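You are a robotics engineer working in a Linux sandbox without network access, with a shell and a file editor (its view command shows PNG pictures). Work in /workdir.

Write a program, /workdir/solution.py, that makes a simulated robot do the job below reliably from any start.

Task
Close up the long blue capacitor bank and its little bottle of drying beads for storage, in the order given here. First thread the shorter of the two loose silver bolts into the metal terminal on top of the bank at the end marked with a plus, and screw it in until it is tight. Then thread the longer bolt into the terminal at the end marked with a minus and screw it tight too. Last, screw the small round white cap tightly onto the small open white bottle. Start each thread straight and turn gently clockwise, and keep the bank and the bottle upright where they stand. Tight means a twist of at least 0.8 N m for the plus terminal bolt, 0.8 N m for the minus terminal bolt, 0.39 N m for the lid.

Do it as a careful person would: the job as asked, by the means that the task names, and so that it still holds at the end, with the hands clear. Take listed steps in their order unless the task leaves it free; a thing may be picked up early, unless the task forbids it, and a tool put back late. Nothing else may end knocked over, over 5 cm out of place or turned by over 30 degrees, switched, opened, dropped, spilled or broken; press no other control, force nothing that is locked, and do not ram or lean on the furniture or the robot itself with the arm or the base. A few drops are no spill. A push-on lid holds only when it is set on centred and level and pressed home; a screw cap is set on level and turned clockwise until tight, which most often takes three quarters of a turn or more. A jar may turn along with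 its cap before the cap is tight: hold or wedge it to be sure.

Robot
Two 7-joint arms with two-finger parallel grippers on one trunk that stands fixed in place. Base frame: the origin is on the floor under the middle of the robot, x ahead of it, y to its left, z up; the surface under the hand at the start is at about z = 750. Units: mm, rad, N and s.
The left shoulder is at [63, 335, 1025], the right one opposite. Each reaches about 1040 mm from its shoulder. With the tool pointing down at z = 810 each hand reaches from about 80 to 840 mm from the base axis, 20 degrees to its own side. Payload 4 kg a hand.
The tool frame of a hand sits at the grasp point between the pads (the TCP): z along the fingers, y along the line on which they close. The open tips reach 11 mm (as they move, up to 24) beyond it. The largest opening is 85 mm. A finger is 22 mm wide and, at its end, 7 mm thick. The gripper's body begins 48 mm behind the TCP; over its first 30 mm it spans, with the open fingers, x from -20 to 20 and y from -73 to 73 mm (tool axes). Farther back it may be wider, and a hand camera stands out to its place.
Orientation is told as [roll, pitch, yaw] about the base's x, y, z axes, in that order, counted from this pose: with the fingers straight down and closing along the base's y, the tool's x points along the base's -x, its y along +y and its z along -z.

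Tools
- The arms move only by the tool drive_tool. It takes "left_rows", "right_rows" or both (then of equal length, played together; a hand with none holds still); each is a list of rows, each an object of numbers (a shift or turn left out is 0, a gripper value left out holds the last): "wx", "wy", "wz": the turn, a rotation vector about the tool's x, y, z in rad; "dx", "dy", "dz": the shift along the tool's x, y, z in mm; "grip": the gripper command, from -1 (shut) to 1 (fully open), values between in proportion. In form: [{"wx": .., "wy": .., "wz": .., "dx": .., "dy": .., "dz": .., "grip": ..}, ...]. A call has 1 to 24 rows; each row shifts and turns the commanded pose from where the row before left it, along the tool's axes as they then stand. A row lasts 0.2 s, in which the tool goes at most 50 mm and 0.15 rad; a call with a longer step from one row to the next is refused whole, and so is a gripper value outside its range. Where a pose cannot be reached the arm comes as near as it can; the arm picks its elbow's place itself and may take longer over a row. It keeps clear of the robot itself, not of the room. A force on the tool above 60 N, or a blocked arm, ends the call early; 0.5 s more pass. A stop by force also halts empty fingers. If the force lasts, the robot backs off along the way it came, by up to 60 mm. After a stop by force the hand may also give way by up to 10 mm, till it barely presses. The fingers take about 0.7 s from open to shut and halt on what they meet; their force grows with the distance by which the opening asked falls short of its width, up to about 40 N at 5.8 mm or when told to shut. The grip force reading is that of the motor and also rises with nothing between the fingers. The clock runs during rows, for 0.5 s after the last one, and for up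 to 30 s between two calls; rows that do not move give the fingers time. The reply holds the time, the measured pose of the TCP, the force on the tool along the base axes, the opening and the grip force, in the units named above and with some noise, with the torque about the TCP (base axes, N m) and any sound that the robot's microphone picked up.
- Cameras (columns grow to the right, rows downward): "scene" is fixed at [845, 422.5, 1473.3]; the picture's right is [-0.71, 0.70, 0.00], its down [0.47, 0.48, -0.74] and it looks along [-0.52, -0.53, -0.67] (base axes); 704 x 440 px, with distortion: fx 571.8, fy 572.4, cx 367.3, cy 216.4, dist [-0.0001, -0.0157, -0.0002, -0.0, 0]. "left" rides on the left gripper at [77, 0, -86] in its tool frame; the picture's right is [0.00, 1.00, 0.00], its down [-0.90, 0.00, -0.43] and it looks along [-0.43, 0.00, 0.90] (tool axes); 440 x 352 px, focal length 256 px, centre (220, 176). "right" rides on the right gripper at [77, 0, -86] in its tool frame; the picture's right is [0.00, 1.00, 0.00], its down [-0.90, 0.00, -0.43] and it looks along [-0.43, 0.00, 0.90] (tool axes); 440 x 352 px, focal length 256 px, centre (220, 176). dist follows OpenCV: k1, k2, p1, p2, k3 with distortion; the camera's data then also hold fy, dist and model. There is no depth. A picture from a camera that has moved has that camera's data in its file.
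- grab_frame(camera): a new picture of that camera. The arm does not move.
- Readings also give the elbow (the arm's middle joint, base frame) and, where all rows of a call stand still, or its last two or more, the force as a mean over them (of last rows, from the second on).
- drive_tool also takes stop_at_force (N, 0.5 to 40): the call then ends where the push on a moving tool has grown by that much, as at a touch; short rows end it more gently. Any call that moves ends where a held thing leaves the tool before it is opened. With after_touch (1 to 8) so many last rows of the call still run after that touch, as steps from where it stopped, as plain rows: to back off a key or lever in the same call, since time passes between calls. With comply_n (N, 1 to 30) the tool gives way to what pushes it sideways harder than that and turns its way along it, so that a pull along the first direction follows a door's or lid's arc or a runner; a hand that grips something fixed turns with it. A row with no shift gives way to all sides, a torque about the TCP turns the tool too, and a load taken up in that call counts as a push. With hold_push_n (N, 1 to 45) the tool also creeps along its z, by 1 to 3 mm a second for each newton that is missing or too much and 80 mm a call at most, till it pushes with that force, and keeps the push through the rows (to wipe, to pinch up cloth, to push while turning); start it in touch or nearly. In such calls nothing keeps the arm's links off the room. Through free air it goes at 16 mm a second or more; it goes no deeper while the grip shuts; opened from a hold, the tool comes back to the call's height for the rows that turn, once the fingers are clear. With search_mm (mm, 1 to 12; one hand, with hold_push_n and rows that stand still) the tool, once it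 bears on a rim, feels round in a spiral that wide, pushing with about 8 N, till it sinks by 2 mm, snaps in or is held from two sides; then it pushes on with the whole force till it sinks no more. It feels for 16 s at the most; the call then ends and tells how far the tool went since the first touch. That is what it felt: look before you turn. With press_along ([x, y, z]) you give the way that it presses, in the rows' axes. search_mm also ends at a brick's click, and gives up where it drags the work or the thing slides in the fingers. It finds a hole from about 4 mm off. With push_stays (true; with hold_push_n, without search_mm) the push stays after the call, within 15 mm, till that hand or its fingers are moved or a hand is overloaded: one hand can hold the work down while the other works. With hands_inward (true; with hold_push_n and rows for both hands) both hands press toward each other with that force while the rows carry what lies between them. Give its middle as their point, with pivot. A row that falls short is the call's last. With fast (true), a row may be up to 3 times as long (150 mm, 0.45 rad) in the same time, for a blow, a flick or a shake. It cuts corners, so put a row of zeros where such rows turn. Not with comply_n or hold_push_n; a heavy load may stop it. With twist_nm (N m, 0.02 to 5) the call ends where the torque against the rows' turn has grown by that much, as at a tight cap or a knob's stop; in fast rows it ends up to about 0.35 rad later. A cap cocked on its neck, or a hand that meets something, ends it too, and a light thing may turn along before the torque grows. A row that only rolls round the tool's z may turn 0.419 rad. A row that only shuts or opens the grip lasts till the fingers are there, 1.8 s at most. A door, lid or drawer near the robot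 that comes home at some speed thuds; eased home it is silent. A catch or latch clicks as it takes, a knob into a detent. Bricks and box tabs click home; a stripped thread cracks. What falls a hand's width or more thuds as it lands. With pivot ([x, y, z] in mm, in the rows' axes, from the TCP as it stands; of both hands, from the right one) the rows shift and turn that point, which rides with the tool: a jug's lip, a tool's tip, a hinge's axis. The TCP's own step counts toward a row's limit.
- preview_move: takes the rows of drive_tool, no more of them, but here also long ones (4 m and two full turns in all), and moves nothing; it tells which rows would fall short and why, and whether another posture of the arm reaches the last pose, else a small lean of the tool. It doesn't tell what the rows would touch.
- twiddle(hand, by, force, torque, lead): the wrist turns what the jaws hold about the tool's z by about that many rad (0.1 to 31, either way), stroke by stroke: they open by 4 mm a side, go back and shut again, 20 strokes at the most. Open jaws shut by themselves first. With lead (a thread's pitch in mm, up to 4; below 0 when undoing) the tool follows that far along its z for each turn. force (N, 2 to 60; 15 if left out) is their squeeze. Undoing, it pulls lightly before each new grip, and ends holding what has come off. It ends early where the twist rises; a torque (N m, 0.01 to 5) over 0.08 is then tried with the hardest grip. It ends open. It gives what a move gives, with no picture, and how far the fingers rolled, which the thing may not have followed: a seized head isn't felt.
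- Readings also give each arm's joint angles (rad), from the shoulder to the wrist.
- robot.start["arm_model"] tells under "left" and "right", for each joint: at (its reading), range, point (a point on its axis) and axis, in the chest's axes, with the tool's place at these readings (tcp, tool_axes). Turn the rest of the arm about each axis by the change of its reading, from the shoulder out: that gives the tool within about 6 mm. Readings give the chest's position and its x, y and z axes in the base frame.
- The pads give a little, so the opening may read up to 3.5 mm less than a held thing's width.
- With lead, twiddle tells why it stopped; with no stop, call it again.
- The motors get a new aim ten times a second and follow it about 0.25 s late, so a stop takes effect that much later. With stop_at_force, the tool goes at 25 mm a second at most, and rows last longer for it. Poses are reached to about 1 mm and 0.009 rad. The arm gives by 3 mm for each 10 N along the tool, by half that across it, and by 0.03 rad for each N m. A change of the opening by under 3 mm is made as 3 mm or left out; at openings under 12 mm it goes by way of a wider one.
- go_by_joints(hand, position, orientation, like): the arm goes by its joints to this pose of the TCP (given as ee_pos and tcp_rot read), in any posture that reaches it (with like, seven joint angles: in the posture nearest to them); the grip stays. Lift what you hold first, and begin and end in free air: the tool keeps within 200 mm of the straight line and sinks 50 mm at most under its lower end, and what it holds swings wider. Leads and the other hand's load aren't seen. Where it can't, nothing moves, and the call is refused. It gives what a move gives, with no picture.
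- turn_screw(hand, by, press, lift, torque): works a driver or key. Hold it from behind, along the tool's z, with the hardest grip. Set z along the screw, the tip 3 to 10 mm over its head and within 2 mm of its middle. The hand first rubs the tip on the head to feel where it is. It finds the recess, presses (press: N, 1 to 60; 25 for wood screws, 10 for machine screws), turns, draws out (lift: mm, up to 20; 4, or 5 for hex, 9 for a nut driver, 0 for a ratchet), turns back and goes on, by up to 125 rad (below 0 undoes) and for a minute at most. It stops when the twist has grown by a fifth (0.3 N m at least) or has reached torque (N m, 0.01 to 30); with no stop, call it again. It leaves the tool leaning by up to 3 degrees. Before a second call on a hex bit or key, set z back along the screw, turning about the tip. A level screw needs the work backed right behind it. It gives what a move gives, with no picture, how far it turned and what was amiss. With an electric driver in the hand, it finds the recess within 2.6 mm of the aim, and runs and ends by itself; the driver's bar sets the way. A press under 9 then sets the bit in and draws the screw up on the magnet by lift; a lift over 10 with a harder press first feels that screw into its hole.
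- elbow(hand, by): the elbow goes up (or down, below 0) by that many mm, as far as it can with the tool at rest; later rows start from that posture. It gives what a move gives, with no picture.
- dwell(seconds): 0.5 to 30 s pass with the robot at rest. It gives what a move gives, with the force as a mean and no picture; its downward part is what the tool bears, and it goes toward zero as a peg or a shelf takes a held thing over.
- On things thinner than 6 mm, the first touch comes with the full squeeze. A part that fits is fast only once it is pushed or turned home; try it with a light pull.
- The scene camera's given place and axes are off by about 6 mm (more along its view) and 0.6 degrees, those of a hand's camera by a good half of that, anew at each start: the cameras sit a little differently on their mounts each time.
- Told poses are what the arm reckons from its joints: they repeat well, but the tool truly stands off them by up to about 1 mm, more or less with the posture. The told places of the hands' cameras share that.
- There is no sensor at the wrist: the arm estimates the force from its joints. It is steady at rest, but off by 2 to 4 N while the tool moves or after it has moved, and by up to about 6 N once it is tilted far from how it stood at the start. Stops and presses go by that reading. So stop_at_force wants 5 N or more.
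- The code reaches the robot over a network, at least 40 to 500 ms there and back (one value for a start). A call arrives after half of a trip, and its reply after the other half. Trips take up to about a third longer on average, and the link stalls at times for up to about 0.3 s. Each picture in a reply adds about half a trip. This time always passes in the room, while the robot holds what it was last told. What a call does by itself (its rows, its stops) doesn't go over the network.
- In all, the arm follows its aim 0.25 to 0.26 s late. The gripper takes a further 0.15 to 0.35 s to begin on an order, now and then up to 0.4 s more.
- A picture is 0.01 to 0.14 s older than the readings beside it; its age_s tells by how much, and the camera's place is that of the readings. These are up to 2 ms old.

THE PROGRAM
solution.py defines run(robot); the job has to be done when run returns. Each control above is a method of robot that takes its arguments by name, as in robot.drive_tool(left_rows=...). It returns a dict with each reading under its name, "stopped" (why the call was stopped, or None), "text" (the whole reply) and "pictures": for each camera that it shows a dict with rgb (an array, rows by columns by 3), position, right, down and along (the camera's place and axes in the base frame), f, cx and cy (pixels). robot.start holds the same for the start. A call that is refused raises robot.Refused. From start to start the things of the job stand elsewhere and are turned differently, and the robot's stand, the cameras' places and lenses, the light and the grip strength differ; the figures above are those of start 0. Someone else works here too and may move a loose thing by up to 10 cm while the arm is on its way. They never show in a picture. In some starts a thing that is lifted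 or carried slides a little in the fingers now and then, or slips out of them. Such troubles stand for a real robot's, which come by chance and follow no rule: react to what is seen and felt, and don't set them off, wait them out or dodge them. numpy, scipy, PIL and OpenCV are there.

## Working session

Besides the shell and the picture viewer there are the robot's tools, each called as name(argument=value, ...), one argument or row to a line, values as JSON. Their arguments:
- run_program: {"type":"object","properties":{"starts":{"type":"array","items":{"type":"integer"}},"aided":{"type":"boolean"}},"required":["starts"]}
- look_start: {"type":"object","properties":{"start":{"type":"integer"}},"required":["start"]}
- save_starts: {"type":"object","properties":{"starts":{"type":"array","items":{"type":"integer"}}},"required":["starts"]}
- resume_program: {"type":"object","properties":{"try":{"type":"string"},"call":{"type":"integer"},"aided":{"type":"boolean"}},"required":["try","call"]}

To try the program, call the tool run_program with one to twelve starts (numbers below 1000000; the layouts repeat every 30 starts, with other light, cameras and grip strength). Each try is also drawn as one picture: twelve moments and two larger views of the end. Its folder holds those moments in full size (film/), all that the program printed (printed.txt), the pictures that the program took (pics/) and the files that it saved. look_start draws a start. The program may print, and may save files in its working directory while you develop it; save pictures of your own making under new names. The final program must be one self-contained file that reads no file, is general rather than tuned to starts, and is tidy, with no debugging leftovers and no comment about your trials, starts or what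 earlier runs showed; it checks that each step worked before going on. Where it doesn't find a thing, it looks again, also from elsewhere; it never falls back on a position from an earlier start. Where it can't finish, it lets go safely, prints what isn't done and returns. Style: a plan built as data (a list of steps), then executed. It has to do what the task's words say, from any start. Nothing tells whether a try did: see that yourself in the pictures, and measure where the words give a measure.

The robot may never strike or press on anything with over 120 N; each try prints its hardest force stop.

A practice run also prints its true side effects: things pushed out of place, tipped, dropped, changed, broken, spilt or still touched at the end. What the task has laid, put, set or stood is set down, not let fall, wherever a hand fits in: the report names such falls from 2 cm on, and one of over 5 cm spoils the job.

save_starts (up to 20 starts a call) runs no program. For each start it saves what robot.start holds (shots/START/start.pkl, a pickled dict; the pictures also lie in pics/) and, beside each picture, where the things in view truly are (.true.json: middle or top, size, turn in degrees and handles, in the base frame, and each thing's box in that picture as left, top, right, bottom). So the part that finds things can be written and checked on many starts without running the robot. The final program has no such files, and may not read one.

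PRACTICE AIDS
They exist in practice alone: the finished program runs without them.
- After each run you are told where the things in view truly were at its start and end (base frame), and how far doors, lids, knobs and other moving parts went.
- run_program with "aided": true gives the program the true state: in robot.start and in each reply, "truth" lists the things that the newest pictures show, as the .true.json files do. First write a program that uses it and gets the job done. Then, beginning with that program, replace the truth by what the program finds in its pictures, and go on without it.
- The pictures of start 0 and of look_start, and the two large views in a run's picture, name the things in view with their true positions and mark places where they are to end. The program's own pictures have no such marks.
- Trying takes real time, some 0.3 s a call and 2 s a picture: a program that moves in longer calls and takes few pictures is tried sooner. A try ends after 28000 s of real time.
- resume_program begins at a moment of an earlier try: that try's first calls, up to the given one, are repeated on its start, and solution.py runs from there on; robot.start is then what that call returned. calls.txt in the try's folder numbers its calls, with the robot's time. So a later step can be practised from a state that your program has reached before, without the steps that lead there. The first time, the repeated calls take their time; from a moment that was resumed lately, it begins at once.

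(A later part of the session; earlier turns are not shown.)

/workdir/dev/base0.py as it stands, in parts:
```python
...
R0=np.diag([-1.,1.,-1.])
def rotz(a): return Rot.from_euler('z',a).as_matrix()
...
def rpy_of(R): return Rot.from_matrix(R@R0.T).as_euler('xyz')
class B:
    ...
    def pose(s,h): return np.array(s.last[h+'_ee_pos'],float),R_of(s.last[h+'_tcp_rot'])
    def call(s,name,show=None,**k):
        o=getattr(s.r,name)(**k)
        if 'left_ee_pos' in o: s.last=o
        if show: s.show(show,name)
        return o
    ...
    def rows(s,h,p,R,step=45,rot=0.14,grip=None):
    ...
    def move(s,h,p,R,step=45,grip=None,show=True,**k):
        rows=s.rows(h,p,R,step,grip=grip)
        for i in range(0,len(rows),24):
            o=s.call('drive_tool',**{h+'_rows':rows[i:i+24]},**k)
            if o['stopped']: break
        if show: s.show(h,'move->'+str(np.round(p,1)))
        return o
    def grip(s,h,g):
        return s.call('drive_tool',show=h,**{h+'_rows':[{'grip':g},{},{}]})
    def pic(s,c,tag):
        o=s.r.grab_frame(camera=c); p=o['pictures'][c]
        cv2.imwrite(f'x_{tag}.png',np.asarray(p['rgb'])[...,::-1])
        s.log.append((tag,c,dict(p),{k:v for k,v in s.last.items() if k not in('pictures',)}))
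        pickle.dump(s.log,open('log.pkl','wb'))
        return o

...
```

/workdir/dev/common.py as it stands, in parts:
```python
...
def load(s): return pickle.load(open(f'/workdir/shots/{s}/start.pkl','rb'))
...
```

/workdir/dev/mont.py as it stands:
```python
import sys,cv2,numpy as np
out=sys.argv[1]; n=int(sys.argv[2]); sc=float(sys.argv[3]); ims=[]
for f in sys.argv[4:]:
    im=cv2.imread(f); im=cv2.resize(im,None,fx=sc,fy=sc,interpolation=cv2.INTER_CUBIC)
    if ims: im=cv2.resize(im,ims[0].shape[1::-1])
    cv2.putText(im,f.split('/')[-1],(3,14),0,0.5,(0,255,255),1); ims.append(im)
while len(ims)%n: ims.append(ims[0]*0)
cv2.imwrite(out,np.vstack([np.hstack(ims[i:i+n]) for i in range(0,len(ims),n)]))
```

```bash
cd /workdir && cat > dev/kin0.py <<'E'
def skew(a): return np.array([[0,-a[2],a[1]],[a[2],0,-a[0]],[-a[1],a[0],0.]])
class Arm:
    def __init__(s,start,h):
        m=start['arm_model'][h]; c=np.array(start['chest position']); A=np.array(start['chest axes']).T
        s.q0=np.array(m['at']); s.lo,s.hi=np.array(m['range']).T; s.pt=np.array(m['point'])@A.T+c; s.ax=np.array(m['axis'])@A.T
        s.ax/=np.linalg.norm(s.ax,axis=1)[:,None]; s.tcp=A@m['tcp']+c; u,_,vt=np.linalg.svd(A@np.array(m['tool_axes']).T); s.R=u@vt
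        s.K=[skew(a) for a in s.ax]; s.K2=[k@k for k in s.K]
    def fk(s,q):
        R=np.eye(3); t=np.zeros(3); P=np.zeros((7,3)); W=np.zeros((7,3))
        for i,d in enumerate(q-s.q0):
            P[i]=R@s.pt[i]+t; W[i]=R@s.ax[i]
            R=R@(np.eye(3)+np.sin(d)*s.K[i]+(1-np.cos(d))*s.K2[i]); t=P[i]-R@s.pt[i]
        return R@s.tcp+t,R@s.R,P,W
    def ik(s,p,R,q,m=0.15):
        q=np.array(q,float)
        for _ in range(80):
            a,Q,P,W=s.fk(q); e=np.r_[(p-a)/400,cv2.Rodrigues(R@Q.T)[0][:,0]]
            if abs(e).max()<1e-3: return q
            J=np.r_[np.cross(W,a-P).T/400,W.T]; d=J.T@np.linalg.solve(J@J.T+2e-3*np.eye(6),e)
            q=np.clip(q+d*min(1,0.4/abs(d).max()),s.lo+m,s.hi-m)
    def best(s,p,R,n=40):
        rng=np.random.default_rng(0); out=[]
        for i in range(n):
            q=s.ik(np.array(p,float),R,np.clip(s.q0+rng.normal(size=7)*[.7,.5,1,.4,1.5,1,2.5],s.lo,s.hi))
            if q is not None: out.append((np.minimum(q-s.lo,s.hi-q).min()*500+s.fk(q)[2][3,2],q))
        return max(out,key=lambda x:x[0])[1]
def side(az,tilt):
    z=np.array([np.cos(tilt)*np.cos(az),np.cos(tilt)*np.sin(az),-np.sin(tilt)]); x=np.array([np.sin(tilt)*np.cos(az),np.sin(tilt)*np.sin(az),np.cos(tilt)])
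    return np.c_[x,np.cross(z,x),z]
E
cat > dev/e9.py <<'E'
def run(robot):
    b=B(robot); st=dict(robot.start); print('arm_model' in st)
    st=pickle.load(open('/workdir/shots/0/start.pkl','rb')) if 'arm_model' not in st else st
    L=Arm(st,'left'); c=np.array([608.7,-207.8,894.])
    az=np.radians(-25); g=np.radians(15); R=side(az,g); u=np.array([np.cos(az),np.sin(az),0])
    corner=c+u*5+[0,0,-2.8]; p=corner-R@[-11,0,23.5]
    pre=p-u*90+[0,0,25]
    q=L.best(pre,R); print(q,L.fk(q)[2][3])
    yawA=az
    b.move('right',[608.7,-207.8,956],rotz(-1.2)@R0,step=6)
    b.call('go_by_joints',show='left',hand='left',position=list(pre+[0,0,60]),orientation=list(rpy_of(R)),like=list(q))
    b.move('left',pre,R,grip=0.05); b.pic('left','pre'); b.pic('scene','s0')
    print(robot.preview_move(left_rows=b.rows('left',p,R,10))['text'])
    b.move('left',p+[0,0,6],R,step=10,stop_at_force=10); b.pic('left','near'); b.pic('scene','s1'); b.pic('right','r1')
    b.call('drive_tool',show='left',left_rows=b.rows('left',b.pose('left')[0]-[0,0,12],R,1),stop_at_force=6);b.pic('left','touch')
    b.grip('left',-1); b.pic('left','grip'); b.pic('right','r2')
E
cat dev/base0.py dev/kin0.py dev/e9.py > solution.py
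```

```text
(no output)
```

resume_program(
  try="runs/007_start0",
  call=44,
  aided=true,
)

```text
start 0: the program ran to its end; ended at 275 s after 15 calls; force stops 0; side effects: plus washer is still touched; picture: runs/011_start0/film.png
truly, at the start (base frame, mm): supercapacitor bank middle [569.0, -50.0, 821.0], turned 104.0 degrees; silica gel bottle middle [533.0, 185.0, 782.0], turned 148.0 degrees; plus terminal bolt middle [380.0, -130.0, 776.0], turned 90.0 degrees; plus terminal nut middle [380.0, -130.0, 765.0], turned to 90.0 degrees (shut 0.0, open 7862.0); plus terminal washer middle [380.0, -130.0, 758.0], slid to -0.2 (shut 0.0, open 27.0); minus terminal bolt middle [380.0, 30.0, 784.0], turned 90.0 degrees; minus terminal nut middle [380.0, 30.0, 765.0], turned to 90.0 degrees (shut 0.0, open 12470.0); minus terminal washer middle [380.0, 30.0, 758.0], slid to -0.2 (shut 0.0, open 43.0); lid middle [370.0, 170.0, 756.0], turned 90.0 degrees
truly, at the end (base frame, mm): supercapacitor bank middle [571.0, -53.0, 821.0], turned 104.0 degrees; silica gel bottle middle [533.0, 185.0, 782.0], turned 148.0 degrees; plus terminal nut middle [609.0, -208.0, 900.0], turned to 90.0 degrees (shut 0.0, open 7862.0); plus spring washer middle [609.0, -208.0, 896.0], slid to 0.3 (shut 0.0, open 28.0); plus terminal washer middle [609.0, -208.0, 894.0], slid to -0.1 (shut 0.0, open 27.0); plus terminal bolt middle [609.0, -208.0, 911.0], turned 110.0 degrees; multimeter hold button middle [773.0, -207.0, 781.0], slid to -0.0 (shut 0.0, open 2.0); black probe-end clip lever middle [758.0, -281.0, 761.0], turned to 3.1 degrees (shut 0.0, open 38.0); black probe-end clip middle [759.0, -278.0, 755.0], turned -101.0 degrees; multimeter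 middle [789.0, -185.0, 766.0], turned 83.0 degrees; multimeter range dial middle [806.0, -187.0, 784.0], turned to 54.0 degrees (shut 0.0, open 180.0); black test probe middle [728.0, -343.0, 756.0], turned 57.0 degrees; red probe-end clip lever middle [774.0, -333.0, 764.0], turned to 3.4 degrees (shut 0.0, open 38.0); red probe-end clip middle [777.0, -330.0, 758.0], turned -95.0 degrees; red banana plug middle [846.0, -201.0, 783.0], turned 83.0 degrees; black banana plug middle [849.0, -182.0, 783.0], turned 83.0 degrees
truly, parts that move: plus terminal nut turns from 0 (shut) to 7862 (open) degrees: 90 at the start, 90 to 90 on the way, 90 at the end; plus terminal washer slides from 0 (shut) to 27 (open) mm: -0.2 at the start, -0.2 to -0.1 on the way, -0.1 at the end; minus terminal nut turns from 0 (shut) to 12470 (open) degrees: 90 at the start, 90 to 90 on the way, 90 at the end; minus terminal washer slides from 0 (shut) to 43 (open) mm: -0.2 at the start, -0.2 to -0.2 on the way, -0.2 at the end; plus spring washer slides from 0 (shut) to 28 (open) mm: 0.3 at the start, 0.3 to 0.3 on the way, 0.3 at the end; multimeter hold button slides from 0 (shut) to 2 (open) mm: -0 at the start, -0 to -0 on the way, -0 at the end; black probe-end clip lever turns from 0 (shut) to 38 (open) degrees: 3.1 at the start, 3.1 to 3.1 on the way, 3.1 at the end; multimeter range dial turns from 0 (shut) to 180 (open) degrees: 54 at the start, 54 to 54 on the way, 54 at the end
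True
[ 1.01324265  0.83302366 -0.13219385  1.98696789 -0.75673948 -1.12383968
  0.3044809 ] [ 228.91642048   69.04825614 1308.5105388 ]
move->[ 608.7 -207.8  956. ] t 252.1 r [609.3, -207.3, 956.7] [0.0, 0.0, -1.204] F [0.6, -1.1, -0.5] T [0.16, 0.0, 0.05] op 30.0 0.1 q7 1.21 stop None
go_by_joints t 260.7 l [513.4, -163.9, 992.4] [-0.016, 1.311, 2.688] F [2.5, 0.8, 1.3] T [-0.04, 0.29, -0.28] op 85.2 0.1 q7 0.424 stop None
move->[ 513.7 -163.5  932.9] t 261.9 l [514.1, -163.6, 933.7] [0.021, 1.311, 2.723] F [0.6, 2.4, 1.1] T [-0.23, 0.35, -0.38] op 45.2 0.0 q7 0.297 stop None
every row is in reach
move->[ 595.2 -201.5  913.9] t 267.2 l [595.6, -200.9, 913.5] [-0.024, 1.304, 2.69] F [0.3, 2.0, 2.0] T [-0.2, 0.33, -0.37] op 45.2 0.1 q7 0.377 stop None
drive_tool t 271.6 l [595.8, -201.6, 904.5] [0.004, 1.307, 2.709] F [0.6, 0.1, 4.0] T [0.04, 0.44, -0.01] op 45.2 0.1 q7 0.349 stop stopped in row 12 (left hand): the force on the tool changed by as much as was asked; the commanded pose now lies on the row's line, as far along as the tool got
   >> ["stopped in row 12 (left hand): the force on the tool changed by as much as was asked; the commanded pose now lies on the row's line, as far along as the tool got"]
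drive_tool t 273.9 l [595.6, -201.6, 904.7] [0.006, 1.307, 2.709] F [0.6, 0.4, 3.3] T [-0.03, 0.45, -0.17] op 27.6 39.9 q7 0.349 stop None
```

```bash
cd /workdir/runs/011_start0 && python3 /workdir/dev/mont.py /workdir/dev/t.png 3 1.1 x_pre.png x_near.png x_grip.png x_r1.png x_r2.png x_s1.png; tail -4 calls.txt
```

```text
56 271.9 s grab_frame
57 273.9 s drive_tool
58 274.1 s grab_frame
59 274.4 s grab_frame
```

View /workdir/dev/t.png

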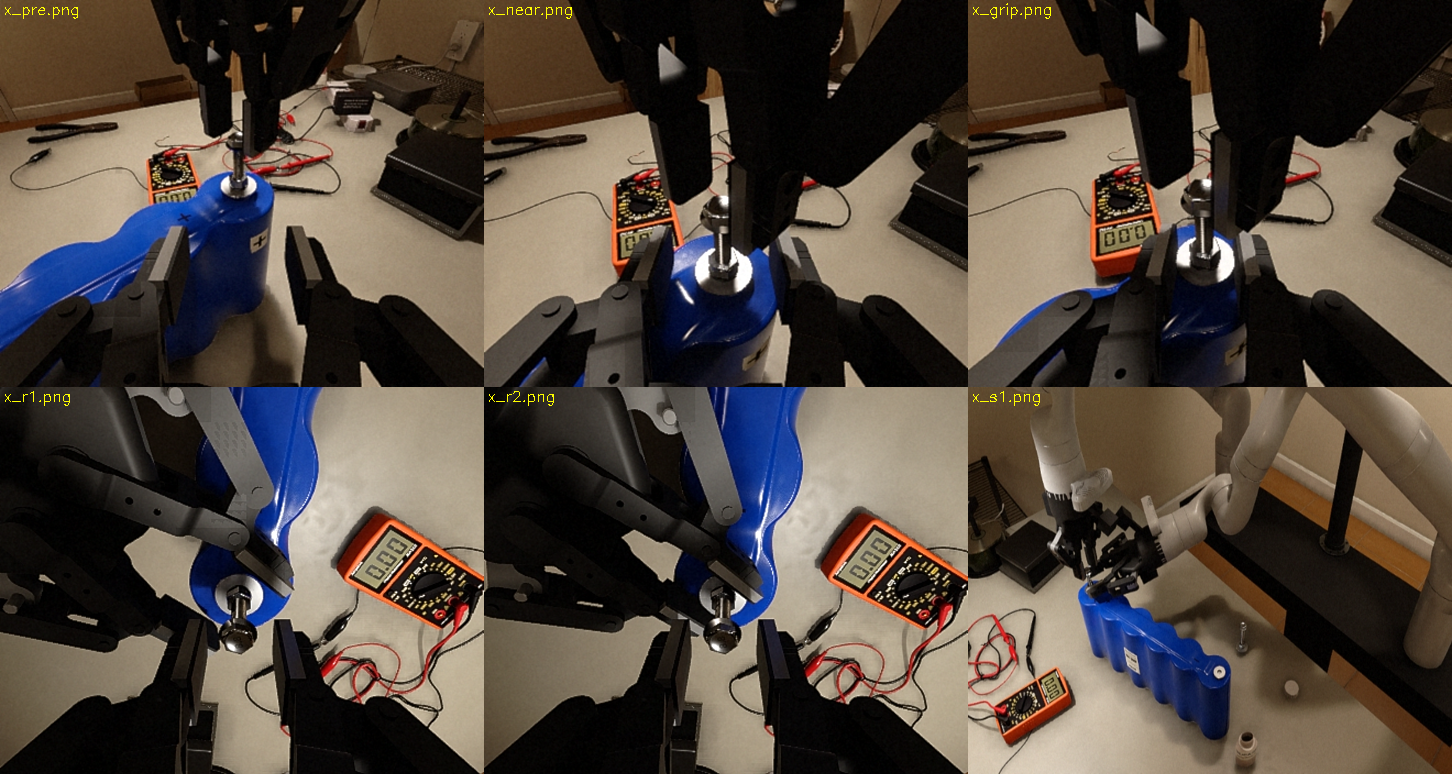

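```bash
cd /workdir && cat > dev/e10.py <<'E'
def run(robot):
    b=B(robot); c=np.array([608.7,-207.8,894.])
    b.call('drive_tool',show='right',right_rows=[{'wz':-0.15},{'grip':-1},{},{}])
    def row(h,d):
        p,R=b.pose(h); w=R.T@[0,0,-d]; s=R.T@((rotz(-d)-np.eye(3))@(p-c))
        return dict(zip(['wx','wy','wz','dx','dy','dz'],map(float,[*w,*s])))
    def tz(h): return b.last[h+'_wrist_torque'][2]+np.cross(b.pose(h)[0]-c,b.last[h+'_contact_force'])[2]/1000
    def rep():
        o=robot.grab_frame(camera='left'); T={t['name']:t for t in o['truth']}
        print('Tl %.2f Tr %.2f sum %.2f'%(tz('left'),tz('right'),tz('left')+tz('right')),'yaw',b.last['left_tcp_rot'][2],b.last['right_tcp_rot'][2],'F',b.last['left_contact_force'],b.last['right_contact_force'],'op',b.last['left_opening'],b.last['right_opening'],[(T[n]['yaw'],T[n]['centre']) for n in('plus terminal bolt','supercapacitor bank') if n in T],b.last['stopped'])
    rep()
    for i in range(18):
        b.call('drive_tool',left_rows=[row('left',0.02)]*2,right_rows=[row('right',0.02)]*2); rep()
    b.call('drive_tool',left_rows=[{'grip':0.05}],right_rows=[{'grip':-0.3}]); rep()
E
cat dev/base0.py dev/kin0.py dev/e10.py > solution.py
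```

```text
(no output)
```

resume_program(
  try="runs/011_start0",
  call=57,
  aided=true,
)

```text
start 0: the program ran to its end; ended at 306 s after 40 calls; force stops 0; side effects: none; picture: runs/012_start0/film.png
truly, at the start (base frame, mm): supercapacitor bank middle [569.0, -50.0, 821.0], turned 104.0 degrees; silica gel bottle middle [533.0, 185.0, 782.0], turned 148.0 degrees; plus terminal bolt middle [380.0, -130.0, 776.0], turned 90.0 degrees; plus terminal nut middle [380.0, -130.0, 765.0], turned to 90.0 degrees (shut 0.0, open 7862.0); plus terminal washer middle [380.0, -130.0, 758.0], slid to -0.2 (shut 0.0, open 27.0); minus terminal bolt middle [380.0, 30.0, 784.0], turned 90.0 degrees; minus terminal nut middle [380.0, 30.0, 765.0], turned to 90.0 degrees (shut 0.0, open 12470.0); minus terminal washer middle [380.0, 30.0, 758.0], slid to -0.2 (shut 0.0, open 43.0); lid middle [370.0, 170.0, 756.0], turned 90.0 degrees
truly, at the end (base frame, mm): supercapacitor bank middle [596.0, -47.0, 821.0], turned 94.0 degrees; silica gel bottle middle [533.0, 185.0, 782.0], turned 148.0 degrees; plus terminal nut middle [607.0, -206.0, 900.0], turned to 90.0 degrees (shut 0.0, open 7862.0); plus spring washer middle [607.0, -206.0, 896.0], slid to 0.3 (shut 0.0, open 28.0); plus terminal washer middle [607.0, -206.0, 894.0], slid to -0.1 (shut 0.0, open 27.0); plus terminal bolt middle [607.0, -206.0, 911.0], turned 82.0 degrees; multimeter hold button middle [773.0, -207.0, 781.0], slid to -0.0 (shut 0.0, open 2.0); black probe-end clip lever middle [758.0, -281.0, 761.0], turned to 3.1 degrees (shut 0.0, open 38.0); multimeter middle [789.0, -185.0, 766.0], turned 83.0 degrees; black probe-end clip middle [759.0, -278.0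, 755.0], turned -101.0 degrees; multimeter range dial middle [806.0, -187.0, 784.0], turned to 54.0 degrees (shut 0.0, open 180.0); black test probe middle [728.0, -343.0, 756.0], turned 57.0 degrees; red probe-end clip lever middle [774.0, -333.0, 764.0], turned to 3.4 degrees (shut 0.0, open 38.0); red probe-end clip middle [777.0, -330.0, 758.0], turned -95.0 degrees; red banana plug middle [846.0, -201.0, 783.0], turned 83.0 degrees; black banana plug middle [849.0, -182.0, 783.0], turned 83.0 degrees
truly, parts that move: plus terminal nut turns from 0 (shut) to 7862 (open) degrees: 90 at the start, 90 to 90 on the way, 90 at the end; plus terminal washer slides from 0 (shut) to 27 (open) mm: -0.2 at the start, -0.2 to -0 on the way, -0.1 at the end; minus terminal nut turns from 0 (shut) to 12470 (open) degrees: 90 at the start, 90 to 90 on the way, 90 at the end; minus terminal washer slides from 0 (shut) to 43 (open) mm: -0.2 at the start, -0.2 to -0.2 on the way, -0.2 at the end; plus spring washer slides from 0 (shut) to 28 (open) mm: 0.3 at the start, 0.3 to 0.3 on the way, 0.3 at the end; multimeter hold button slides from 0 (shut) to 2 (open) mm: -0 at the start, -0 to -0 on the way, -0 at the end; black probe-end clip lever turns from 0 (shut) to 38 (open) degrees: 3.1 at the start, 3.1 to 3.1 on the way, 3.1 at the end; multimeter range dial turns from 0 (shut) to 180 (open) degrees: 54 at the start, 54 to 54 on the way, 54 at the end
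 [609.0, -208.0, 911.0]), (104.0, [571.0, -53.0, 821.0])] None
Tl -0.04 Tr 0.33 sum 0.29 yaw 2.517 -1.246 F [0.3, 1.2, 1.8] [-2.1, -2.3, 2.4] op 27.6 13.2 [(99.0, [609.0, -208.0, 911.0]), (104.0, [571.0, -53.0, 821.0])] None
Tl 0.09 Tr 0.23 sum 0.32 yaw 2.48 -1.285 F [0.2, 0.9, 0.9] [0.2, -1.6, 2.0] op 27.6 13.2 [(97.0, [609.0, -208.0, 911.0]), (104.0, [571.0, -53.0, 821.0])] None
Tl 0.07 Tr 0.29 sum 0.36 yaw 2.443 -1.323 F [1.5, -0.8, 1.0] [-0.3, -1.3, -1.5] op 27.6 13.2 [(95.0, [609.0, -208.0, 911.0]), (104.0, [571.0, -53.0, 821.0])] None
Tl 0.25 Tr 0.38 sum 0.63 yaw 2.405 -1.361 F [-0.3, -0.4, 1.4] [-1.3, -1.0, -1.2] op 27.6 13.2 [(94.0, [609.0, -208.0, 911.0]), (104.0, [571.0, -53.0, 821.0])] None
Tl 0.13 Tr 0.37 sum 0.50 yaw 2.372 -1.398 F [0.3, -0.1, 2.0] [-2.1, -1.1, -1.6] op 27.6 13.6 [(93.0, [609.0, -208.0, 911.0]), (104.0, [571.0, -53.0, 821.0])] None
Tl 0.06 Tr 0.39 sum 0.45 yaw 2.334 -1.443 F [1.9, -2.0, 0.3] [-2.4, -2.6, -0.8] op 27.6 13.6 [(92.0, [609.0, -208.0, 911.0]), (104.0, [571.0, -53.0, 821.0])] None
Tl -0.05 Tr 0.33 sum 0.28 yaw 2.295 -1.482 F [1.8, -1.8, 0.5] [-0.6, -1.0, -1.9] op 27.2 14.0 [(92.0, [609.0, -208.0, 911.0]), (104.0, [571.0, -53.0, 821.0])] None
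Tl 0.01 Tr 0.39 sum 0.40 yaw 2.267 -1.52 F [1.2, -1.5, 0.6] [-2.5, -2.2, -0.7] op 26.8 14.0 [(92.0, [609.0, -208.0, 911.0]), (104.0, [571.0, -53.0, 821.0])] None
Tl 0.29 Tr 0.37 sum 0.66 yaw 2.222 -1.564 F [-0.4, -3.7, -0.2] [-4.8, -2.9, -0.5] op 26.8 14.4 [(92.0, [608.0, -208.0, 911.0]), (104.0, [571.0, -53.0, 821.0])] None
Tl 0.89 Tr 0.16 sum 1.05 yaw 2.199 -1.607 F [-1.8, -2.2, 0.9] [-3.4, -1.8, -1.2] op 26.8 14.4 [(91.0, [608.0, -207.0, 911.0]), (103.0, [573.0, -52.0, 822.0])] None
Tl 1.26 Tr 0.23 sum 1.49 yaw 2.187 -1.649 F [-6.5, 1.7, 2.9] [-4.6, -1.2, -0.1] op 26.8 14.4 [(89.0, [607.0, -206.0, 911.0]), (101.0, [577.0, -50.0, 822.0])] None
Tl 0.49 Tr 0.15 sum 0.64 yaw 2.129 -1.693 F [-5.0, 4.7, 1.9] [-3.7, -0.8, 0.6] op 26.8 14.4 [(86.0, [607.0, -206.0, 911.0]), (99.0, [583.0, -49.0, 822.0])] None
Tl 0.78 Tr 0.25 sum 1.03 yaw 2.093 -1.733 F [-4.6, 3.2, 1.6] [-3.5, -0.6, 0.6] op 26.8 14.4 [(84.0, [608.0, -206.0, 912.0]), (96.0, [590.0, -48.0, 822.0])] None
Tl 1.20 Tr 0.05 sum 1.25 yaw 2.051 -1.768 F [-5.0, 1.8, 2.6] [-3.5, 0.1, -1.1] op 26.8 14.4 [(82.0, [608.0, -206.0, 912.0]), (94.0, [596.0, -47.0, 822.0])] None
Tl -0.51 Tr 0.04 sum -0.47 yaw 2.017 -1.761 F [1.5, 2.8, 0.5] [0.2, -1.0, -0.8] op 45.2 30.0 [(82.0, [607.0, -206.0, 911.0]), (94.0, [596.0, -47.0, 821.0])] None
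```

```bash
cd /workdir/runs/012_start0 && head -8 printed.txt | cut -c1-230; python3 /workdir/dev/mont.py /workdir/dev/t.png 3 1.0 $(ls pics/*left.png | awk 'NR==3||NR==14||NR==19')
```

```text
drive_tool t 275.8 r [608.7, -207.8, 957.2] [-0.002, 0.0, -1.054] F [-2.7, -2.1, -0.9] T [0.06, -0.2, 0.05] op 13.2 40.1 q7 1.349 stop None
Tl -0.20 Tr 0.05 sum -0.15 yaw 2.712 -1.054 F [0.9, 0.4, 3.1] [-2.7, -2.1, -0.9] op 27.6 13.2 [(110.0, [609.0, -208.0, 911.0]), (104.0, [571.0, -53.0, 821.0])] None
Tl -0.34 Tr 0.09 sum -0.25 yaw 2.67 -1.087 F [1.3, 1.4, 2.3] [-0.9, -2.2, 1.1] op 27.6 13.2 [(108.0, [609.0, -208.0, 911.0]), (104.0, [571.0, -53.0, 821.0])] None
Tl -0.43 Tr 0.22 sum -0.21 yaw 2.629 -1.127 F [2.0, 2.0, 3.2] [0.0, -2.3, 1.6] op 27.6 13.2 [(105.0, [609.0, -208.0, 911.0]), (104.0, [571.0, -53.0, 821.0])] None
Tl -0.44 Tr 0.30 sum -0.14 yaw 2.592 -1.164 F [1.2, 3.2, 1.3] [0.0, -1.8, 2.1] op 27.6 13.2 [(103.0, [609.0, -208.0, 911.0]), (104.0, [571.0, -53.0, 821.0])] None
Tl 0.02 Tr 0.18 sum 0.20 yaw 2.552 -1.208 F [0.2, 1.2, 2.2] [0.7, -1.8, 1.3] op 27.6 13.2 [(101.0, [609.0, -208.0, 911.0]), (104.0, [571.0, -53.0, 821.0])] None
Tl -0.04 Tr 0.33 sum 0.29 yaw 2.517 -1.246 F [0.3, 1.2, 1.8] [-2.1, -2.3, 2.4] op 27.6 13.2 [(99.0, [609.0, -208.0, 911.0]), (104.0, [571.0, -53.0, 821.0])] None
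Tl 0.09 Tr 0.23 sum 0.32 yaw 2.48 -1.285 F [0.2, 0.9, 0.9] [0.2, -1.6, 2.0] op 27.6 13.2 [(97.0, [609.0, -208.0, 911.0]), (104.0, [571.0, -53.0, 821.0])] None
```

View /workdir/dev/t.png

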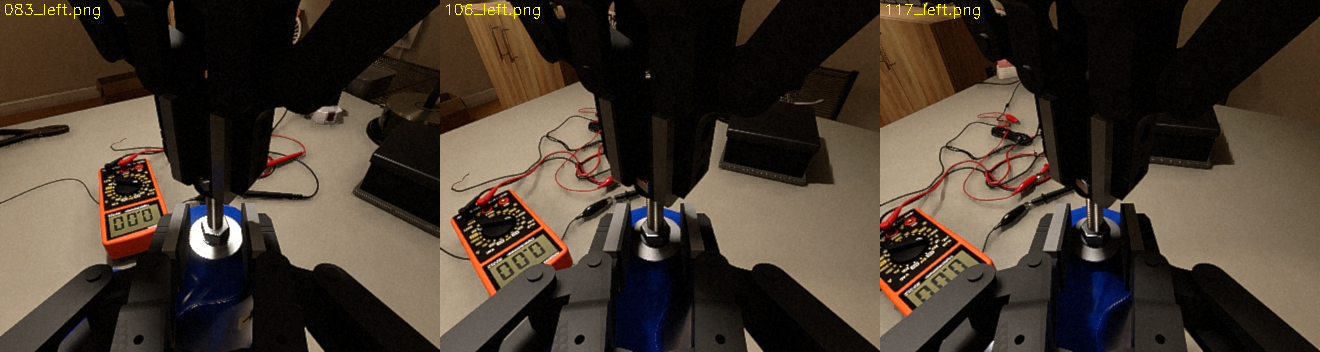

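```bash
cd /workdir && cat > dev/e11.py <<'E'
def run(robot):
    b=B(robot); h='right'
    def go(z,yaw=None):
        R=rotz(b.last['right_tcp_rot'][2] if yaw is None else yaw)@R0
        b.move(h,[608.7,-207.8,z],R,step=6,show=False);b.move(h,[608.7,-207.8,z],R,step=6,show=False)
    def yaw():
        T={t['name']:t for t in robot.grab_frame(camera='right')['truth']}
        return [T[n]['yaw'] for n in('plus terminal bolt','supercapacitor bank') if n in T]
    b.call('drive_tool',right_rows=[{'grip':0.0}])
    for tw in (0.03,0.06,0.1,0.15,0.2):
        go(975,-1.05); o=b.call('drive_tool',right_rows=[{'wz':0.05}]*12,twist_nm=tw); print('free',tw,(o['stopped'] or '-')[:20])
        if not o['stopped']: break
    go(916,-1.05); b.call('drive_tool',show=h,right_rows=[{'grip':-1},{},{}])
    for i in range(24):
        o=b.call('drive_tool',right_rows=[{'wz':0.015}])
        print('yaw %.1f'%np.degrees(o['right_tcp_rot'][2]),'Tz',o['right_wrist_torque'][2],o['right_contact_force'],o['right_opening'],yaw() if i%2 else '')
    b.call('drive_tool',show=h,right_rows=[{'grip':0.0}])
    go(916,-1.05)
    b.call('twiddle',show=h,hand=h,by=1.0,torque=0.9,force=60); print(yaw())
E
cat dev/base0.py dev/e11.py > solution.py
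```

```text
(no output)
```

resume_program(
  try="runs/007_start0",
  call=44,
  aided=true,
)

```text
start 0: the program ran to its end; ended at 306 s after 51 calls; force stops 0; side effects: none; picture: runs/013_start0/film.png
truly, at the start (base frame, mm): supercapacitor bank middle [569.0, -50.0, 821.0], turned 104.0 degrees; silica gel bottle middle [533.0, 185.0, 782.0], turned 148.0 degrees; plus terminal bolt middle [380.0, -130.0, 776.0], turned 90.0 degrees; plus terminal nut middle [380.0, -130.0, 765.0], turned to 90.0 degrees (shut 0.0, open 7862.0); plus terminal washer middle [380.0, -130.0, 758.0], slid to -0.2 (shut 0.0, open 27.0); minus terminal bolt middle [380.0, 30.0, 784.0], turned 90.0 degrees; minus terminal nut middle [380.0, 30.0, 765.0], turned to 90.0 degrees (shut 0.0, open 12470.0); minus terminal washer middle [380.0, 30.0, 758.0], slid to -0.2 (shut 0.0, open 43.0); lid middle [370.0, 170.0, 756.0], turned 90.0 degrees
truly, at the end (base frame, mm): supercapacitor bank middle [571.0, -54.0, 821.0], turned 104.0 degrees; silica gel bottle middle [533.0, 185.0, 782.0], turned 148.0 degrees; plus terminal bolt middle [609.0, -208.0, 911.0], turned 98.0 degrees; plus terminal nut middle [609.0, -208.0, 900.0], turned to 61.8 degrees (shut 0.0, open 7862.0); plus spring washer middle [609.0, -208.0, 896.0], slid to 0.2 (shut 0.0, open 28.0); plus terminal washer middle [609.0, -208.0, 894.0], slid to -0.1 (shut 0.0, open 27.0); multimeter hold button middle [773.0, -207.0, 781.0], slid to -0.0 (shut 0.0, open 2.0); black probe-end clip lever middle [758.0, -281.0, 761.0], turned to 3.1 degrees (shut 0.0, open 38.0); black probe-end clip middle [759.0, -278.0, 755.0], turned -101.0 degrees; multimeter middle [789.0, -185.0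, 766.0], turned 83.0 degrees; multimeter range dial middle [806.0, -187.0, 784.0], turned to 54.0 degrees (shut 0.0, open 180.0); black test probe middle [728.0, -343.0, 756.0], turned 57.0 degrees; red probe-end clip lever middle [774.0, -333.0, 764.0], turned to 3.4 degrees (shut 0.0, open 38.0); red probe-end clip middle [777.0, -330.0, 758.0], turned -95.0 degrees; red banana plug middle [846.0, -201.0, 783.0], turned 83.0 degrees; black banana plug middle [849.0, -182.0, 783.0], turned 83.0 degrees
truly, parts that move: plus terminal nut turns from 0 (shut) to 7862 (open) degrees: 90 at the start, 61.8 to 90 on the way, 61.8 at the end; plus terminal washer slides from 0 (shut) to 27 (open) mm: -0.2 at the start, -0.2 to 0 on the way, -0.1 at the end; minus terminal nut turns from 0 (shut) to 12470 (open) degrees: 90 at the start, 90 to 90 on the way, 90 at the end; minus terminal washer slides from 0 (shut) to 43 (open) mm: -0.2 at the start, -0.2 to -0.2 on the way, -0.2 at the end; plus spring washer slides from 0 (shut) to 28 (open) mm: 0.3 at the start, 0.2 to 0.3 on the way, 0.2 at the end; multimeter hold button slides from 0 (shut) to 2 (open) mm: -0 at the start, -0 to -0 on the way, -0 at the end; black probe-end clip lever turns from 0 (shut) to 38 (open) degrees: 3.1 at the start, 3.1 to 3.1 on the way, 3.1 at the end; multimeter range dial turns from 0 (shut) to 180 (open) degrees: 54 at the start, 54 to 54 on the way, 54 at the end
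free 0.03 stopped in row 4 (ri
free 0.06 -
drive_tool t 266.3 r [608.9, -208.1, 916.1] [-0.002, 0.0, -1.054] F [-2.5, -1.8, -1.0] T [-0.07, -0.12, -0.05] op 27.6 39.7 q7 1.318 stop None
yaw -60.9 Tz -0.02 [-0.8, -1.0, -1.5] 27.6 
yaw -61.8 Tz 0.0 [-1.1, -1.7, -1.2] 27.6 [109.0, 104.0]
yaw -62.8 Tz -0.01 [0.0, -1.8, -1.0] 27.6 
yaw -63.4 Tz 0.03 [1.1, -1.3, -0.1] 27.6 [107.0, 104.0]
yaw -64.2 Tz 0.1 [0.4, -1.1, -1.0] 27.6 
yaw -64.9 Tz 0.14 [0.2, -1.1, -1.6] 27.6 [105.0, 104.0]
yaw -65.5 Tz 0.2 [1.1, -1.5, -1.4] 27.6 
yaw -66.5 Tz 0.24 [1.2, -1.4, -0.2] 27.6 [104.0, 104.0]
yaw -67.4 Tz 0.3 [-0.1, -2.0, -0.7] 27.6 
yaw -68.1 Tz 0.33 [0.4, -1.5, -0.9] 27.6 [102.0, 104.0]
yaw -68.9 Tz 0.37 [0.3, -0.6, -0.7] 27.6 
yaw -69.6 Tz 0.45 [0.0, -0.8, -0.9] 27.6 [101.0, 104.0]
yaw -70.3 Tz 0.44 [0.6, -0.7, -0.6] 27.6 
yaw -71.4 Tz 0.47 [-0.1, -0.6, -0.6] 27.6 [100.0, 104.0]
yaw -72.0 Tz 0.52 [0.2, -0.8, -1.1] 27.6 
yaw -73.0 Tz 0.51 [-0.3, 0.0, -2.1] 27.6 [99.0, 104.0]
yaw -73.5 Tz 0.53 [0.4, -0.9, -1.8] 27.6 
yaw -74.5 Tz 0.51 [0.9, -1.1, -2.0] 27.6 [99.0, 104.0]
yaw -75.5 Tz 0.58 [0.7, 0.1, -2.1] 27.6 
yaw -76.3 Tz 0.56 [0.8, 0.3, -2.0] 27.6 [98.0, 104.0]
yaw -77.1 Tz 0.54 [1.0, -0.2, -2.0] 28.0 
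yaw -78.1 Tz 0.55 [0.2, -1.1, -1.6] 28.0 [98.0, 104.0]
yaw -79.4 Tz 0.29 [-1.4, -0.5, -0.4] 28.0 
yaw -80.1 Tz 0.32 [0.4, -1.1, 2.3] 28.0 [98.0, 104.0]
drive_tool t 294.1 r [608.1, -207.3, 919.9] [0.003, -0.005, -1.405] F [0.2, -0.9, -2.2] T [0.02, 0.01, -0.07] op 42.8 0.0 q7 0.998 stop None
twiddle t 305.1 r [608.8, -207.7, 920.5] [-0.002, 0.002, -2.051] F [-0.4, -1.3, -1.2] T [0.12, -0.1, -0.02] op 41.6 0.1 q7 0.592 stop None
   >> ['fingers rolled: 0.995', 'strokes: 1']
[98.0, 104.0]
```

```bash
cd /workdir && cat > dev/e12.py <<'E'
def run(robot):
    b=B(robot); t0=time.time()
    o=b.call('drive_tool',left_rows=[{'grip':-1},{},{}],right_rows=[{'grip':-1},{},{}])
    print('GRIP',o['left_grasp_force'],o['right_grasp_force'],o['left_opening'],o['right_opening'])
E
cat dev/base0.py dev/e12.py > solution.py
```

```text
(no output)
```

run_program(
  starts=[31,32,33,34,35,36],
)

```text
start 31: the program ran to its end; ended at 2 s after 1 calls; force stops 0; side effects: none; picture: runs/014_start31/film.png
truly, at the start (base frame, mm): supercapacitor bank middle [457.0, -52.0, 821.0], turned 93.0 degrees; silica gel bottle middle [455.0, 327.0, 782.0], turned 66.0 degrees; plus terminal bolt middle [380.0, -130.0, 776.0], turned 90.0 degrees; minus terminal bolt middle [380.0, 30.0, 784.0], turned 90.0 degrees; plus terminal nut middle [380.0, -130.0, 765.0], turned to 90.0 degrees (shut 0.0, open 7862.0); plus terminal washer middle [380.0, -130.0, 758.0], slid to -0.2 (shut 0.0, open 27.0); minus terminal nut middle [380.0, 30.0, 765.0], turned to 90.0 degrees (shut 0.0, open 12470.0); minus terminal washer middle [380.0, 30.0, 758.0], slid to -0.2 (shut 0.0, open 43.0); lid middle [370.0, 170.0, 756.0], turned 90.0 degrees; insulating tape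 middle [620.0, 200.0, 759.0], turned 90.0 degrees
truly, at the end (base frame, mm): supercapacitor bank middle [457.0, -52.0, 821.0], turned 93.0 degrees; silica gel bottle middle [455.0, 327.0, 782.0], turned 66.0 degrees; plus terminal bolt middle [380.0, -130.0, 776.0], turned 90.0 degrees; minus terminal bolt middle [380.0, 30.0, 784.0], turned 90.0 degrees; plus terminal nut middle [380.0, -130.0, 765.0], turned to 90.0 degrees (shut 0.0, open 7862.0); plus terminal washer middle [380.0, -130.0, 758.0], slid to -0.2 (shut 0.0, open 27.0); minus terminal nut middle [380.0, 30.0, 765.0], turned to 90.0 degrees (shut 0.0, open 12470.0); minus terminal washer middle [380.0, 30.0, 758.0], slid to -0.2 (shut 0.0, open 43.0); lid middle [370.0, 170.0, 756.0], turned 90.0 degrees; insulating tape middle [620.0, 200.0, 759.0], turned 90.0 degrees
truly, parts that move: plus terminal nut turns from 0 (shut) to 7862 (open) degrees: 90 at the start, 90 to 90 on the way, 90 at the end; plus terminal washer slides from 0 (shut) to 27 (open) mm: -0.2 at the start, -0.2 to -0.2 on the way, -0.2 at the end; minus terminal nut turns from 0 (shut) to 12470 (open) degrees: 90 at the start, 90 to 90 on the way, 90 at the end; minus terminal washer slides from 0 (shut) to 43 (open) mm: -0.2 at the start, -0.2 to -0.2 on the way, -0.2 at the end
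GRIP 24.4 24.3 0.0 0.0

start 32: the program ran to its end; ended at 2 s after 1 calls; force stops 0; side effects: none; picture: runs/014_start32/film.png
truly, at the start (base frame, mm): supercapacitor bank middle [536.0, -39.0, 821.0], turned -104.0 degrees; silica gel bottle middle [547.0, 227.0, 782.0], turned -113.0 degrees; lid middle [420.0, 170.0, 756.0], turned 90.0 degrees; plus terminal bolt middle [430.0, -130.0, 776.0], turned 90.0 degrees; minus terminal bolt middle [430.0, 30.0, 784.0], turned 90.0 degrees; minus terminal nut middle [430.0, 30.0, 765.0], turned to 90.0 degrees (shut 0.0, open 12470.0); plus terminal washer middle [430.0, -130.0, 758.0], slid to -0.2 (shut 0.0, open 27.0); minus terminal washer middle [430.0, 30.0, 758.0], slid to -0.2 (shut 0.0, open 43.0)
truly, at the end (base frame, mm): supercapacitor bank middle [536.0, -39.0, 821.0], turned -104.0 degrees; silica gel bottle middle [547.0, 227.0, 782.0], turned -113.0 degrees; lid middle [420.0, 170.0, 756.0], turned 90.0 degrees; plus terminal bolt middle [430.0, -130.0, 776.0], turned 90.0 degrees; minus terminal bolt middle [430.0, 30.0, 784.0], turned 90.0 degrees; minus terminal nut middle [430.0, 30.0, 765.0], turned to 90.0 degrees (shut 0.0, open 12470.0); plus terminal washer middle [430.0, -130.0, 758.0], slid to -0.2 (shut 0.0, open 27.0); minus terminal washer middle [430.0, 30.0, 758.0], slid to -0.2 (shut 0.0, open 43.0)
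truly, parts that move: minus terminal nut turns from 0 (shut) to 12470 (open) degrees: 90 at the start, 90 to 90 on the way, 90 at the end; plus terminal washer slides from 0 (shut) to 27 (open) mm: -0.2 at the start, -0.2 to -0.2 on the way, -0.2 at the end; minus terminal washer slides from 0 (shut) to 43 (open) mm: -0.2 at the start, -0.2 to -0.2 on the way, -0.2 at the end
GRIP 21.2 21.9 0.0 0.0

start 33: the program ran to its end; ended at 2 s after 1 calls; force stops 0; side effects: none; picture: runs/014_start33/film.png
truly, at the start (base frame, mm): supercapacitor bank middle [652.0, -119.0, 821.0], turned 76.0 degrees; silica gel bottle middle [504.0, 385.0, 782.0], turned 168.0 degrees; plus terminal bolt middle [430.0, -180.0, 776.0], turned 90.0 degrees; minus terminal bolt middle [430.0, -20.0, 784.0], turned 90.0 degrees; plus terminal nut middle [430.0, -180.0, 765.0], turned to 90.0 degrees (shut 0.0, open 7862.0); plus terminal washer middle [430.0, -180.0, 758.0], slid to -0.2 (shut 0.0, open 27.0); minus terminal nut middle [430.0, -20.0, 765.0], turned to 90.0 degrees (shut 0.0, open 12470.0); lid middle [420.0, 120.0, 756.0], turned 90.0 degrees; minus terminal washer middle [430.0, -20.0, 758.0], slid to -0.2 (shut 0.0, open 43.0); steel parts dish middle [700.0, 345.0, 771.0], turned 90.0 degrees; insulating tape middle [670.0, 150.0, 759.0], turned 90.0 degrees; pen pot middle [645.0, 570.0, 799.0], turned 90.0 degrees
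truly, at the end (base frame, mm): supercapacitor bank middle [652.0, -119.0, 821.0], turned 76.0 degrees; silica gel bottle middle [504.0, 385.0, 782.0], turned 168.0 degrees; plus terminal bolt middle [430.0, -180.0, 776.0], turned 90.0 degrees; minus terminal bolt middle [430.0, -20.0, 784.0], turned 90.0 degrees; plus terminal nut middle [430.0, -180.0, 765.0], turned to 90.0 degrees (shut 0.0, open 7862.0); plus terminal washer middle [430.0, -180.0, 758.0], slid to -0.2 (shut 0.0, open 27.0); minus terminal nut middle [430.0, -20.0, 765.0], turned to 90.0 degrees (shut 0.0, open 12470.0); lid middle [420.0, 120.0, 756.0], turned 90.0 degrees; minus terminal washer middle [430.0, -20.0, 758.0], slid to -0.2 (shut 0.0, open 43.0); steel parts dish middle [700.0, 345.0, 771.0], turned 90.0 degrees; insulating tape middle [670.0, 150.0, 759.0], turned 90.0 degrees; pen pot middle [645.0, 570.0, 799.0], turned 90.0 degrees
truly, parts that move: plus terminal nut turns from 0 (shut) to 7862 (open) degrees: 90 at the start, 90 to 90 on the way, 90 at the end; plus terminal washer slides from 0 (shut) to 27 (open) mm: -0.2 at the start, -0.2 to -0.2 on the way, -0.2 at the end; minus terminal nut turns from 0 (shut) to 12470 (open) degrees: 90 at the start, 90 to 90 on the way, 90 at the end; minus terminal washer slides from 0 (shut) to 43 (open) mm: -0.2 at the start, -0.2 to -0.2 on the way, -0.2 at the end
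GRIP 23.6 24.1 0.0 0.0

start 34: the program ran to its end; ended at 2 s after 1 calls; force stops 0; side effects: none; picture: runs/014_start34/film.png
truly, at the start (base frame, mm): supercapacitor bank middle [546.0, -119.0, 821.0], turned -111.0 degrees; silica gel bottle middle [299.0, 257.0, 782.0], turned -110.0 degrees; lid middle [370.0, 120.0, 756.0], turned 90.0 degrees; minus terminal bolt middle [380.0, -20.0, 784.0], turned 90.0 degrees; plus terminal bolt middle [380.0, -180.0, 776.0], turned 90.0 degrees; plus terminal nut middle [380.0, -180.0, 765.0], turned to 90.0 degrees (shut 0.0, open 7862.0); minus terminal nut middle [380.0, -20.0, 765.0], turned to 90.0 degrees (shut 0.0, open 12470.0); plus terminal washer middle [380.0, -180.0, 758.0], slid to -0.2 (shut 0.0, open 27.0); minus terminal washer middle [380.0, -20.0, 758.0], slid to -0.2 (shut 0.0, open 43.0); insulating tape middle [620.0, 150.0, 759.0], turned 90.0 degrees
truly, at the end (base frame, mm): supercapacitor bank middle [546.0, -119.0, 821.0], turned -111.0 degrees; silica gel bottle middle [299.0, 257.0, 782.0], turned -110.0 degrees; lid middle [370.0, 120.0, 756.0], turned 90.0 degrees; minus terminal bolt middle [380.0, -20.0, 784.0], turned 90.0 degrees; plus terminal bolt middle [380.0, -180.0, 776.0], turned 90.0 degrees; plus terminal nut middle [380.0, -180.0, 765.0], turned to 90.0 degrees (shut 0.0, open 7862.0); minus terminal nut middle [380.0, -20.0, 765.0], turned to 90.0 degrees (shut 0.0, open 12470.0); plus terminal washer middle [380.0, -180.0, 758.0], slid to -0.2 (shut 0.0, open 27.0); minus terminal washer middle [380.0, -20.0, 758.0], slid to -0.2 (shut 0.0, open 43.0); insulating tape middle [620.0, 150.0, 759.0], turned 90.0 degrees
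truly, parts that move: plus terminal nut turns from 0 (shut) to 7862 (open) degrees: 90 at the start, 90 to 90 on the way, 90 at the end; minus terminal nut turns from 0 (shut) to 12470 (open) degrees: 90 at the start, 90 to 90 on the way, 90 at the end; plus terminal washer slides from 0 (shut) to 27 (open) mm: -0.2 at the start, -0.2 to -0.2 on the way, -0.2 at the end; minus terminal washer slides from 0 (shut) to 43 (open) mm: -0.2 at the start, -0.2 to -0.2 on the way, -0.2 at the end
GRIP 29.6 19.4 0.0 0.0

start 35: the program ran to its end; ended at 2 s after 1 calls; force stops 0; side effects: none; picture: runs/014_start35/film.png
truly, at the start (base frame, mm): supercapacitor bank middle [453.0, -117.0, 821.0], turned -112.0 degrees; silica gel bottle middle [259.0, 183.0, 782.0], turned -91.0 degrees; minus terminal bolt middle [330.0, -20.0, 784.0], turned 90.0 degrees; plus terminal bolt middle [330.0, -180.0, 776.0], turned 90.0 degrees; plus terminal nut middle [330.0, -180.0, 765.0], turned to 90.0 degrees (shut 0.0, open 7862.0); minus terminal nut middle [330.0, -20.0, 765.0], turned to 90.0 degrees (shut 0.0, open 12470.0); plus terminal washer middle [330.0, -180.0, 758.0], slid to -0.2 (shut 0.0, open 27.0); minus terminal washer middle [330.0, -20.0, 758.0], slid to -0.2 (shut 0.0, open 43.0); lid middle [320.0, 120.0, 756.0], turned 90.0 degrees
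truly, at the end (base frame, mm): supercapacitor bank middle [453.0, -117.0, 821.0], turned -112.0 degrees; silica gel bottle middle [259.0, 183.0, 782.0], turned -91.0 degrees; minus terminal bolt middle [330.0, -20.0, 784.0], turned 90.0 degrees; plus terminal bolt middle [330.0, -180.0, 776.0], turned 90.0 degrees; plus terminal nut middle [330.0, -180.0, 765.0], turned to 90.0 degrees (shut 0.0, open 7862.0); minus terminal nut middle [330.0, -20.0, 765.0], turned to 90.0 degrees (shut 0.0, open 12470.0); plus terminal washer middle [330.0, -180.0, 758.0], slid to -0.2 (shut 0.0, open 27.0); minus terminal washer middle [330.0, -20.0, 758.0], slid to -0.2 (shut 0.0, open 43.0); lid middle [320.0, 120.0, 756.0], turned 90.0 degrees
truly, parts that move: plus terminal nut turns from 0 (shut) to 7862 (open) degrees: 90 at the start, 90 to 90 on the way, 90 at the end; minus terminal nut turns from 0 (shut) to 12470 (open) degrees: 90 at the start, 90 to 90 on the way, 90 at the end; plus terminal washer slides from 0 (shut) to 27 (open) mm: -0.2 at the start, -0.2 to -0.2 on the way, -0.2 at the end; minus terminal washer slides from 0 (shut) to 43 (open) mm: -0.2 at the start, -0.2 to -0.2 on the way, -0.2 at the end
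GRIP 29.4 19.5 0.0 0.0

start 36: the program ran to its end; ended at 2 s after 1 calls; force stops 0; side effects: none; picture: runs/014_start36/film.png
truly, at the start (base frame, mm): supercapacitor bank middle [590.0, -131.0, 821.0], turned -111.0 degrees; silica gel bottle middle [373.0, 249.0, 782.0], turned 65.0 degrees; plus terminal bolt middle [380.0, -180.0, 776.0], turned 90.0 degrees; plus terminal nut middle [380.0, -180.0, 765.0], turned to 90.0 degrees (shut 0.0, open 7862.0); plus terminal washer middle [380.0, -180.0, 758.0], slid to -0.2 (shut 0.0, open 27.0); minus terminal bolt middle [380.0, -20.0, 784.0], turned 90.0 degrees; lid middle [370.0, 120.0, 756.0], turned 90.0 degrees; minus terminal nut middle [380.0, -20.0, 765.0], turned to 90.0 degrees (shut 0.0, open 12470.0); minus terminal washer middle [380.0, -20.0, 758.0], slid to -0.2 (shut 0.0, open 43.0); insulating tape middle [620.0, 150.0, 759.0], turned 90.0 degrees
truly, at the end (base frame, mm): supercapacitor bank middle [590.0, -131.0, 821.0], turned -111.0 degrees; silica gel bottle middle [373.0, 249.0, 782.0], turned 65.0 degrees; plus terminal bolt middle [380.0, -180.0, 776.0], turned 90.0 degrees; plus terminal nut middle [380.0, -180.0, 765.0], turned to 90.0 degrees (shut 0.0, open 7862.0); plus terminal washer middle [380.0, -180.0, 758.0], slid to -0.2 (shut 0.0, open 27.0); minus terminal bolt middle [380.0, -20.0, 784.0], turned 90.0 degrees; lid middle [370.0, 120.0, 756.0], turned 90.0 degrees; minus terminal nut middle [380.0, -20.0, 765.0], turned to 90.0 degrees (shut 0.0, open 12470.0); minus terminal washer middle [380.0, -20.0, 758.0], slid to -0.2 (shut 0.0, open 43.0); insulating tape middle [620.0, 150.0, 759.0], turned 90.0 degrees
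truly, parts that move: plus terminal nut turns from 0 (shut) to 7862 (open) degrees: 90 at the start, 90 to 90 on the way, 90 at the end; plus terminal washer slides from 0 (shut) to 27 (open) mm: -0.2 at the start, -0.2 to -0.2 on the way, -0.2 at the end; minus terminal nut turns from 0 (shut) to 12470 (open) degrees: 90 at the start, 90 to 90 on the way, 90 at the end; minus terminal washer slides from 0 (shut) to 43 (open) mm: -0.2 at the start, -0.2 to -0.2 on the way, -0.2 at the end
GRIP 25.6 26.4 0.0 0.0
```

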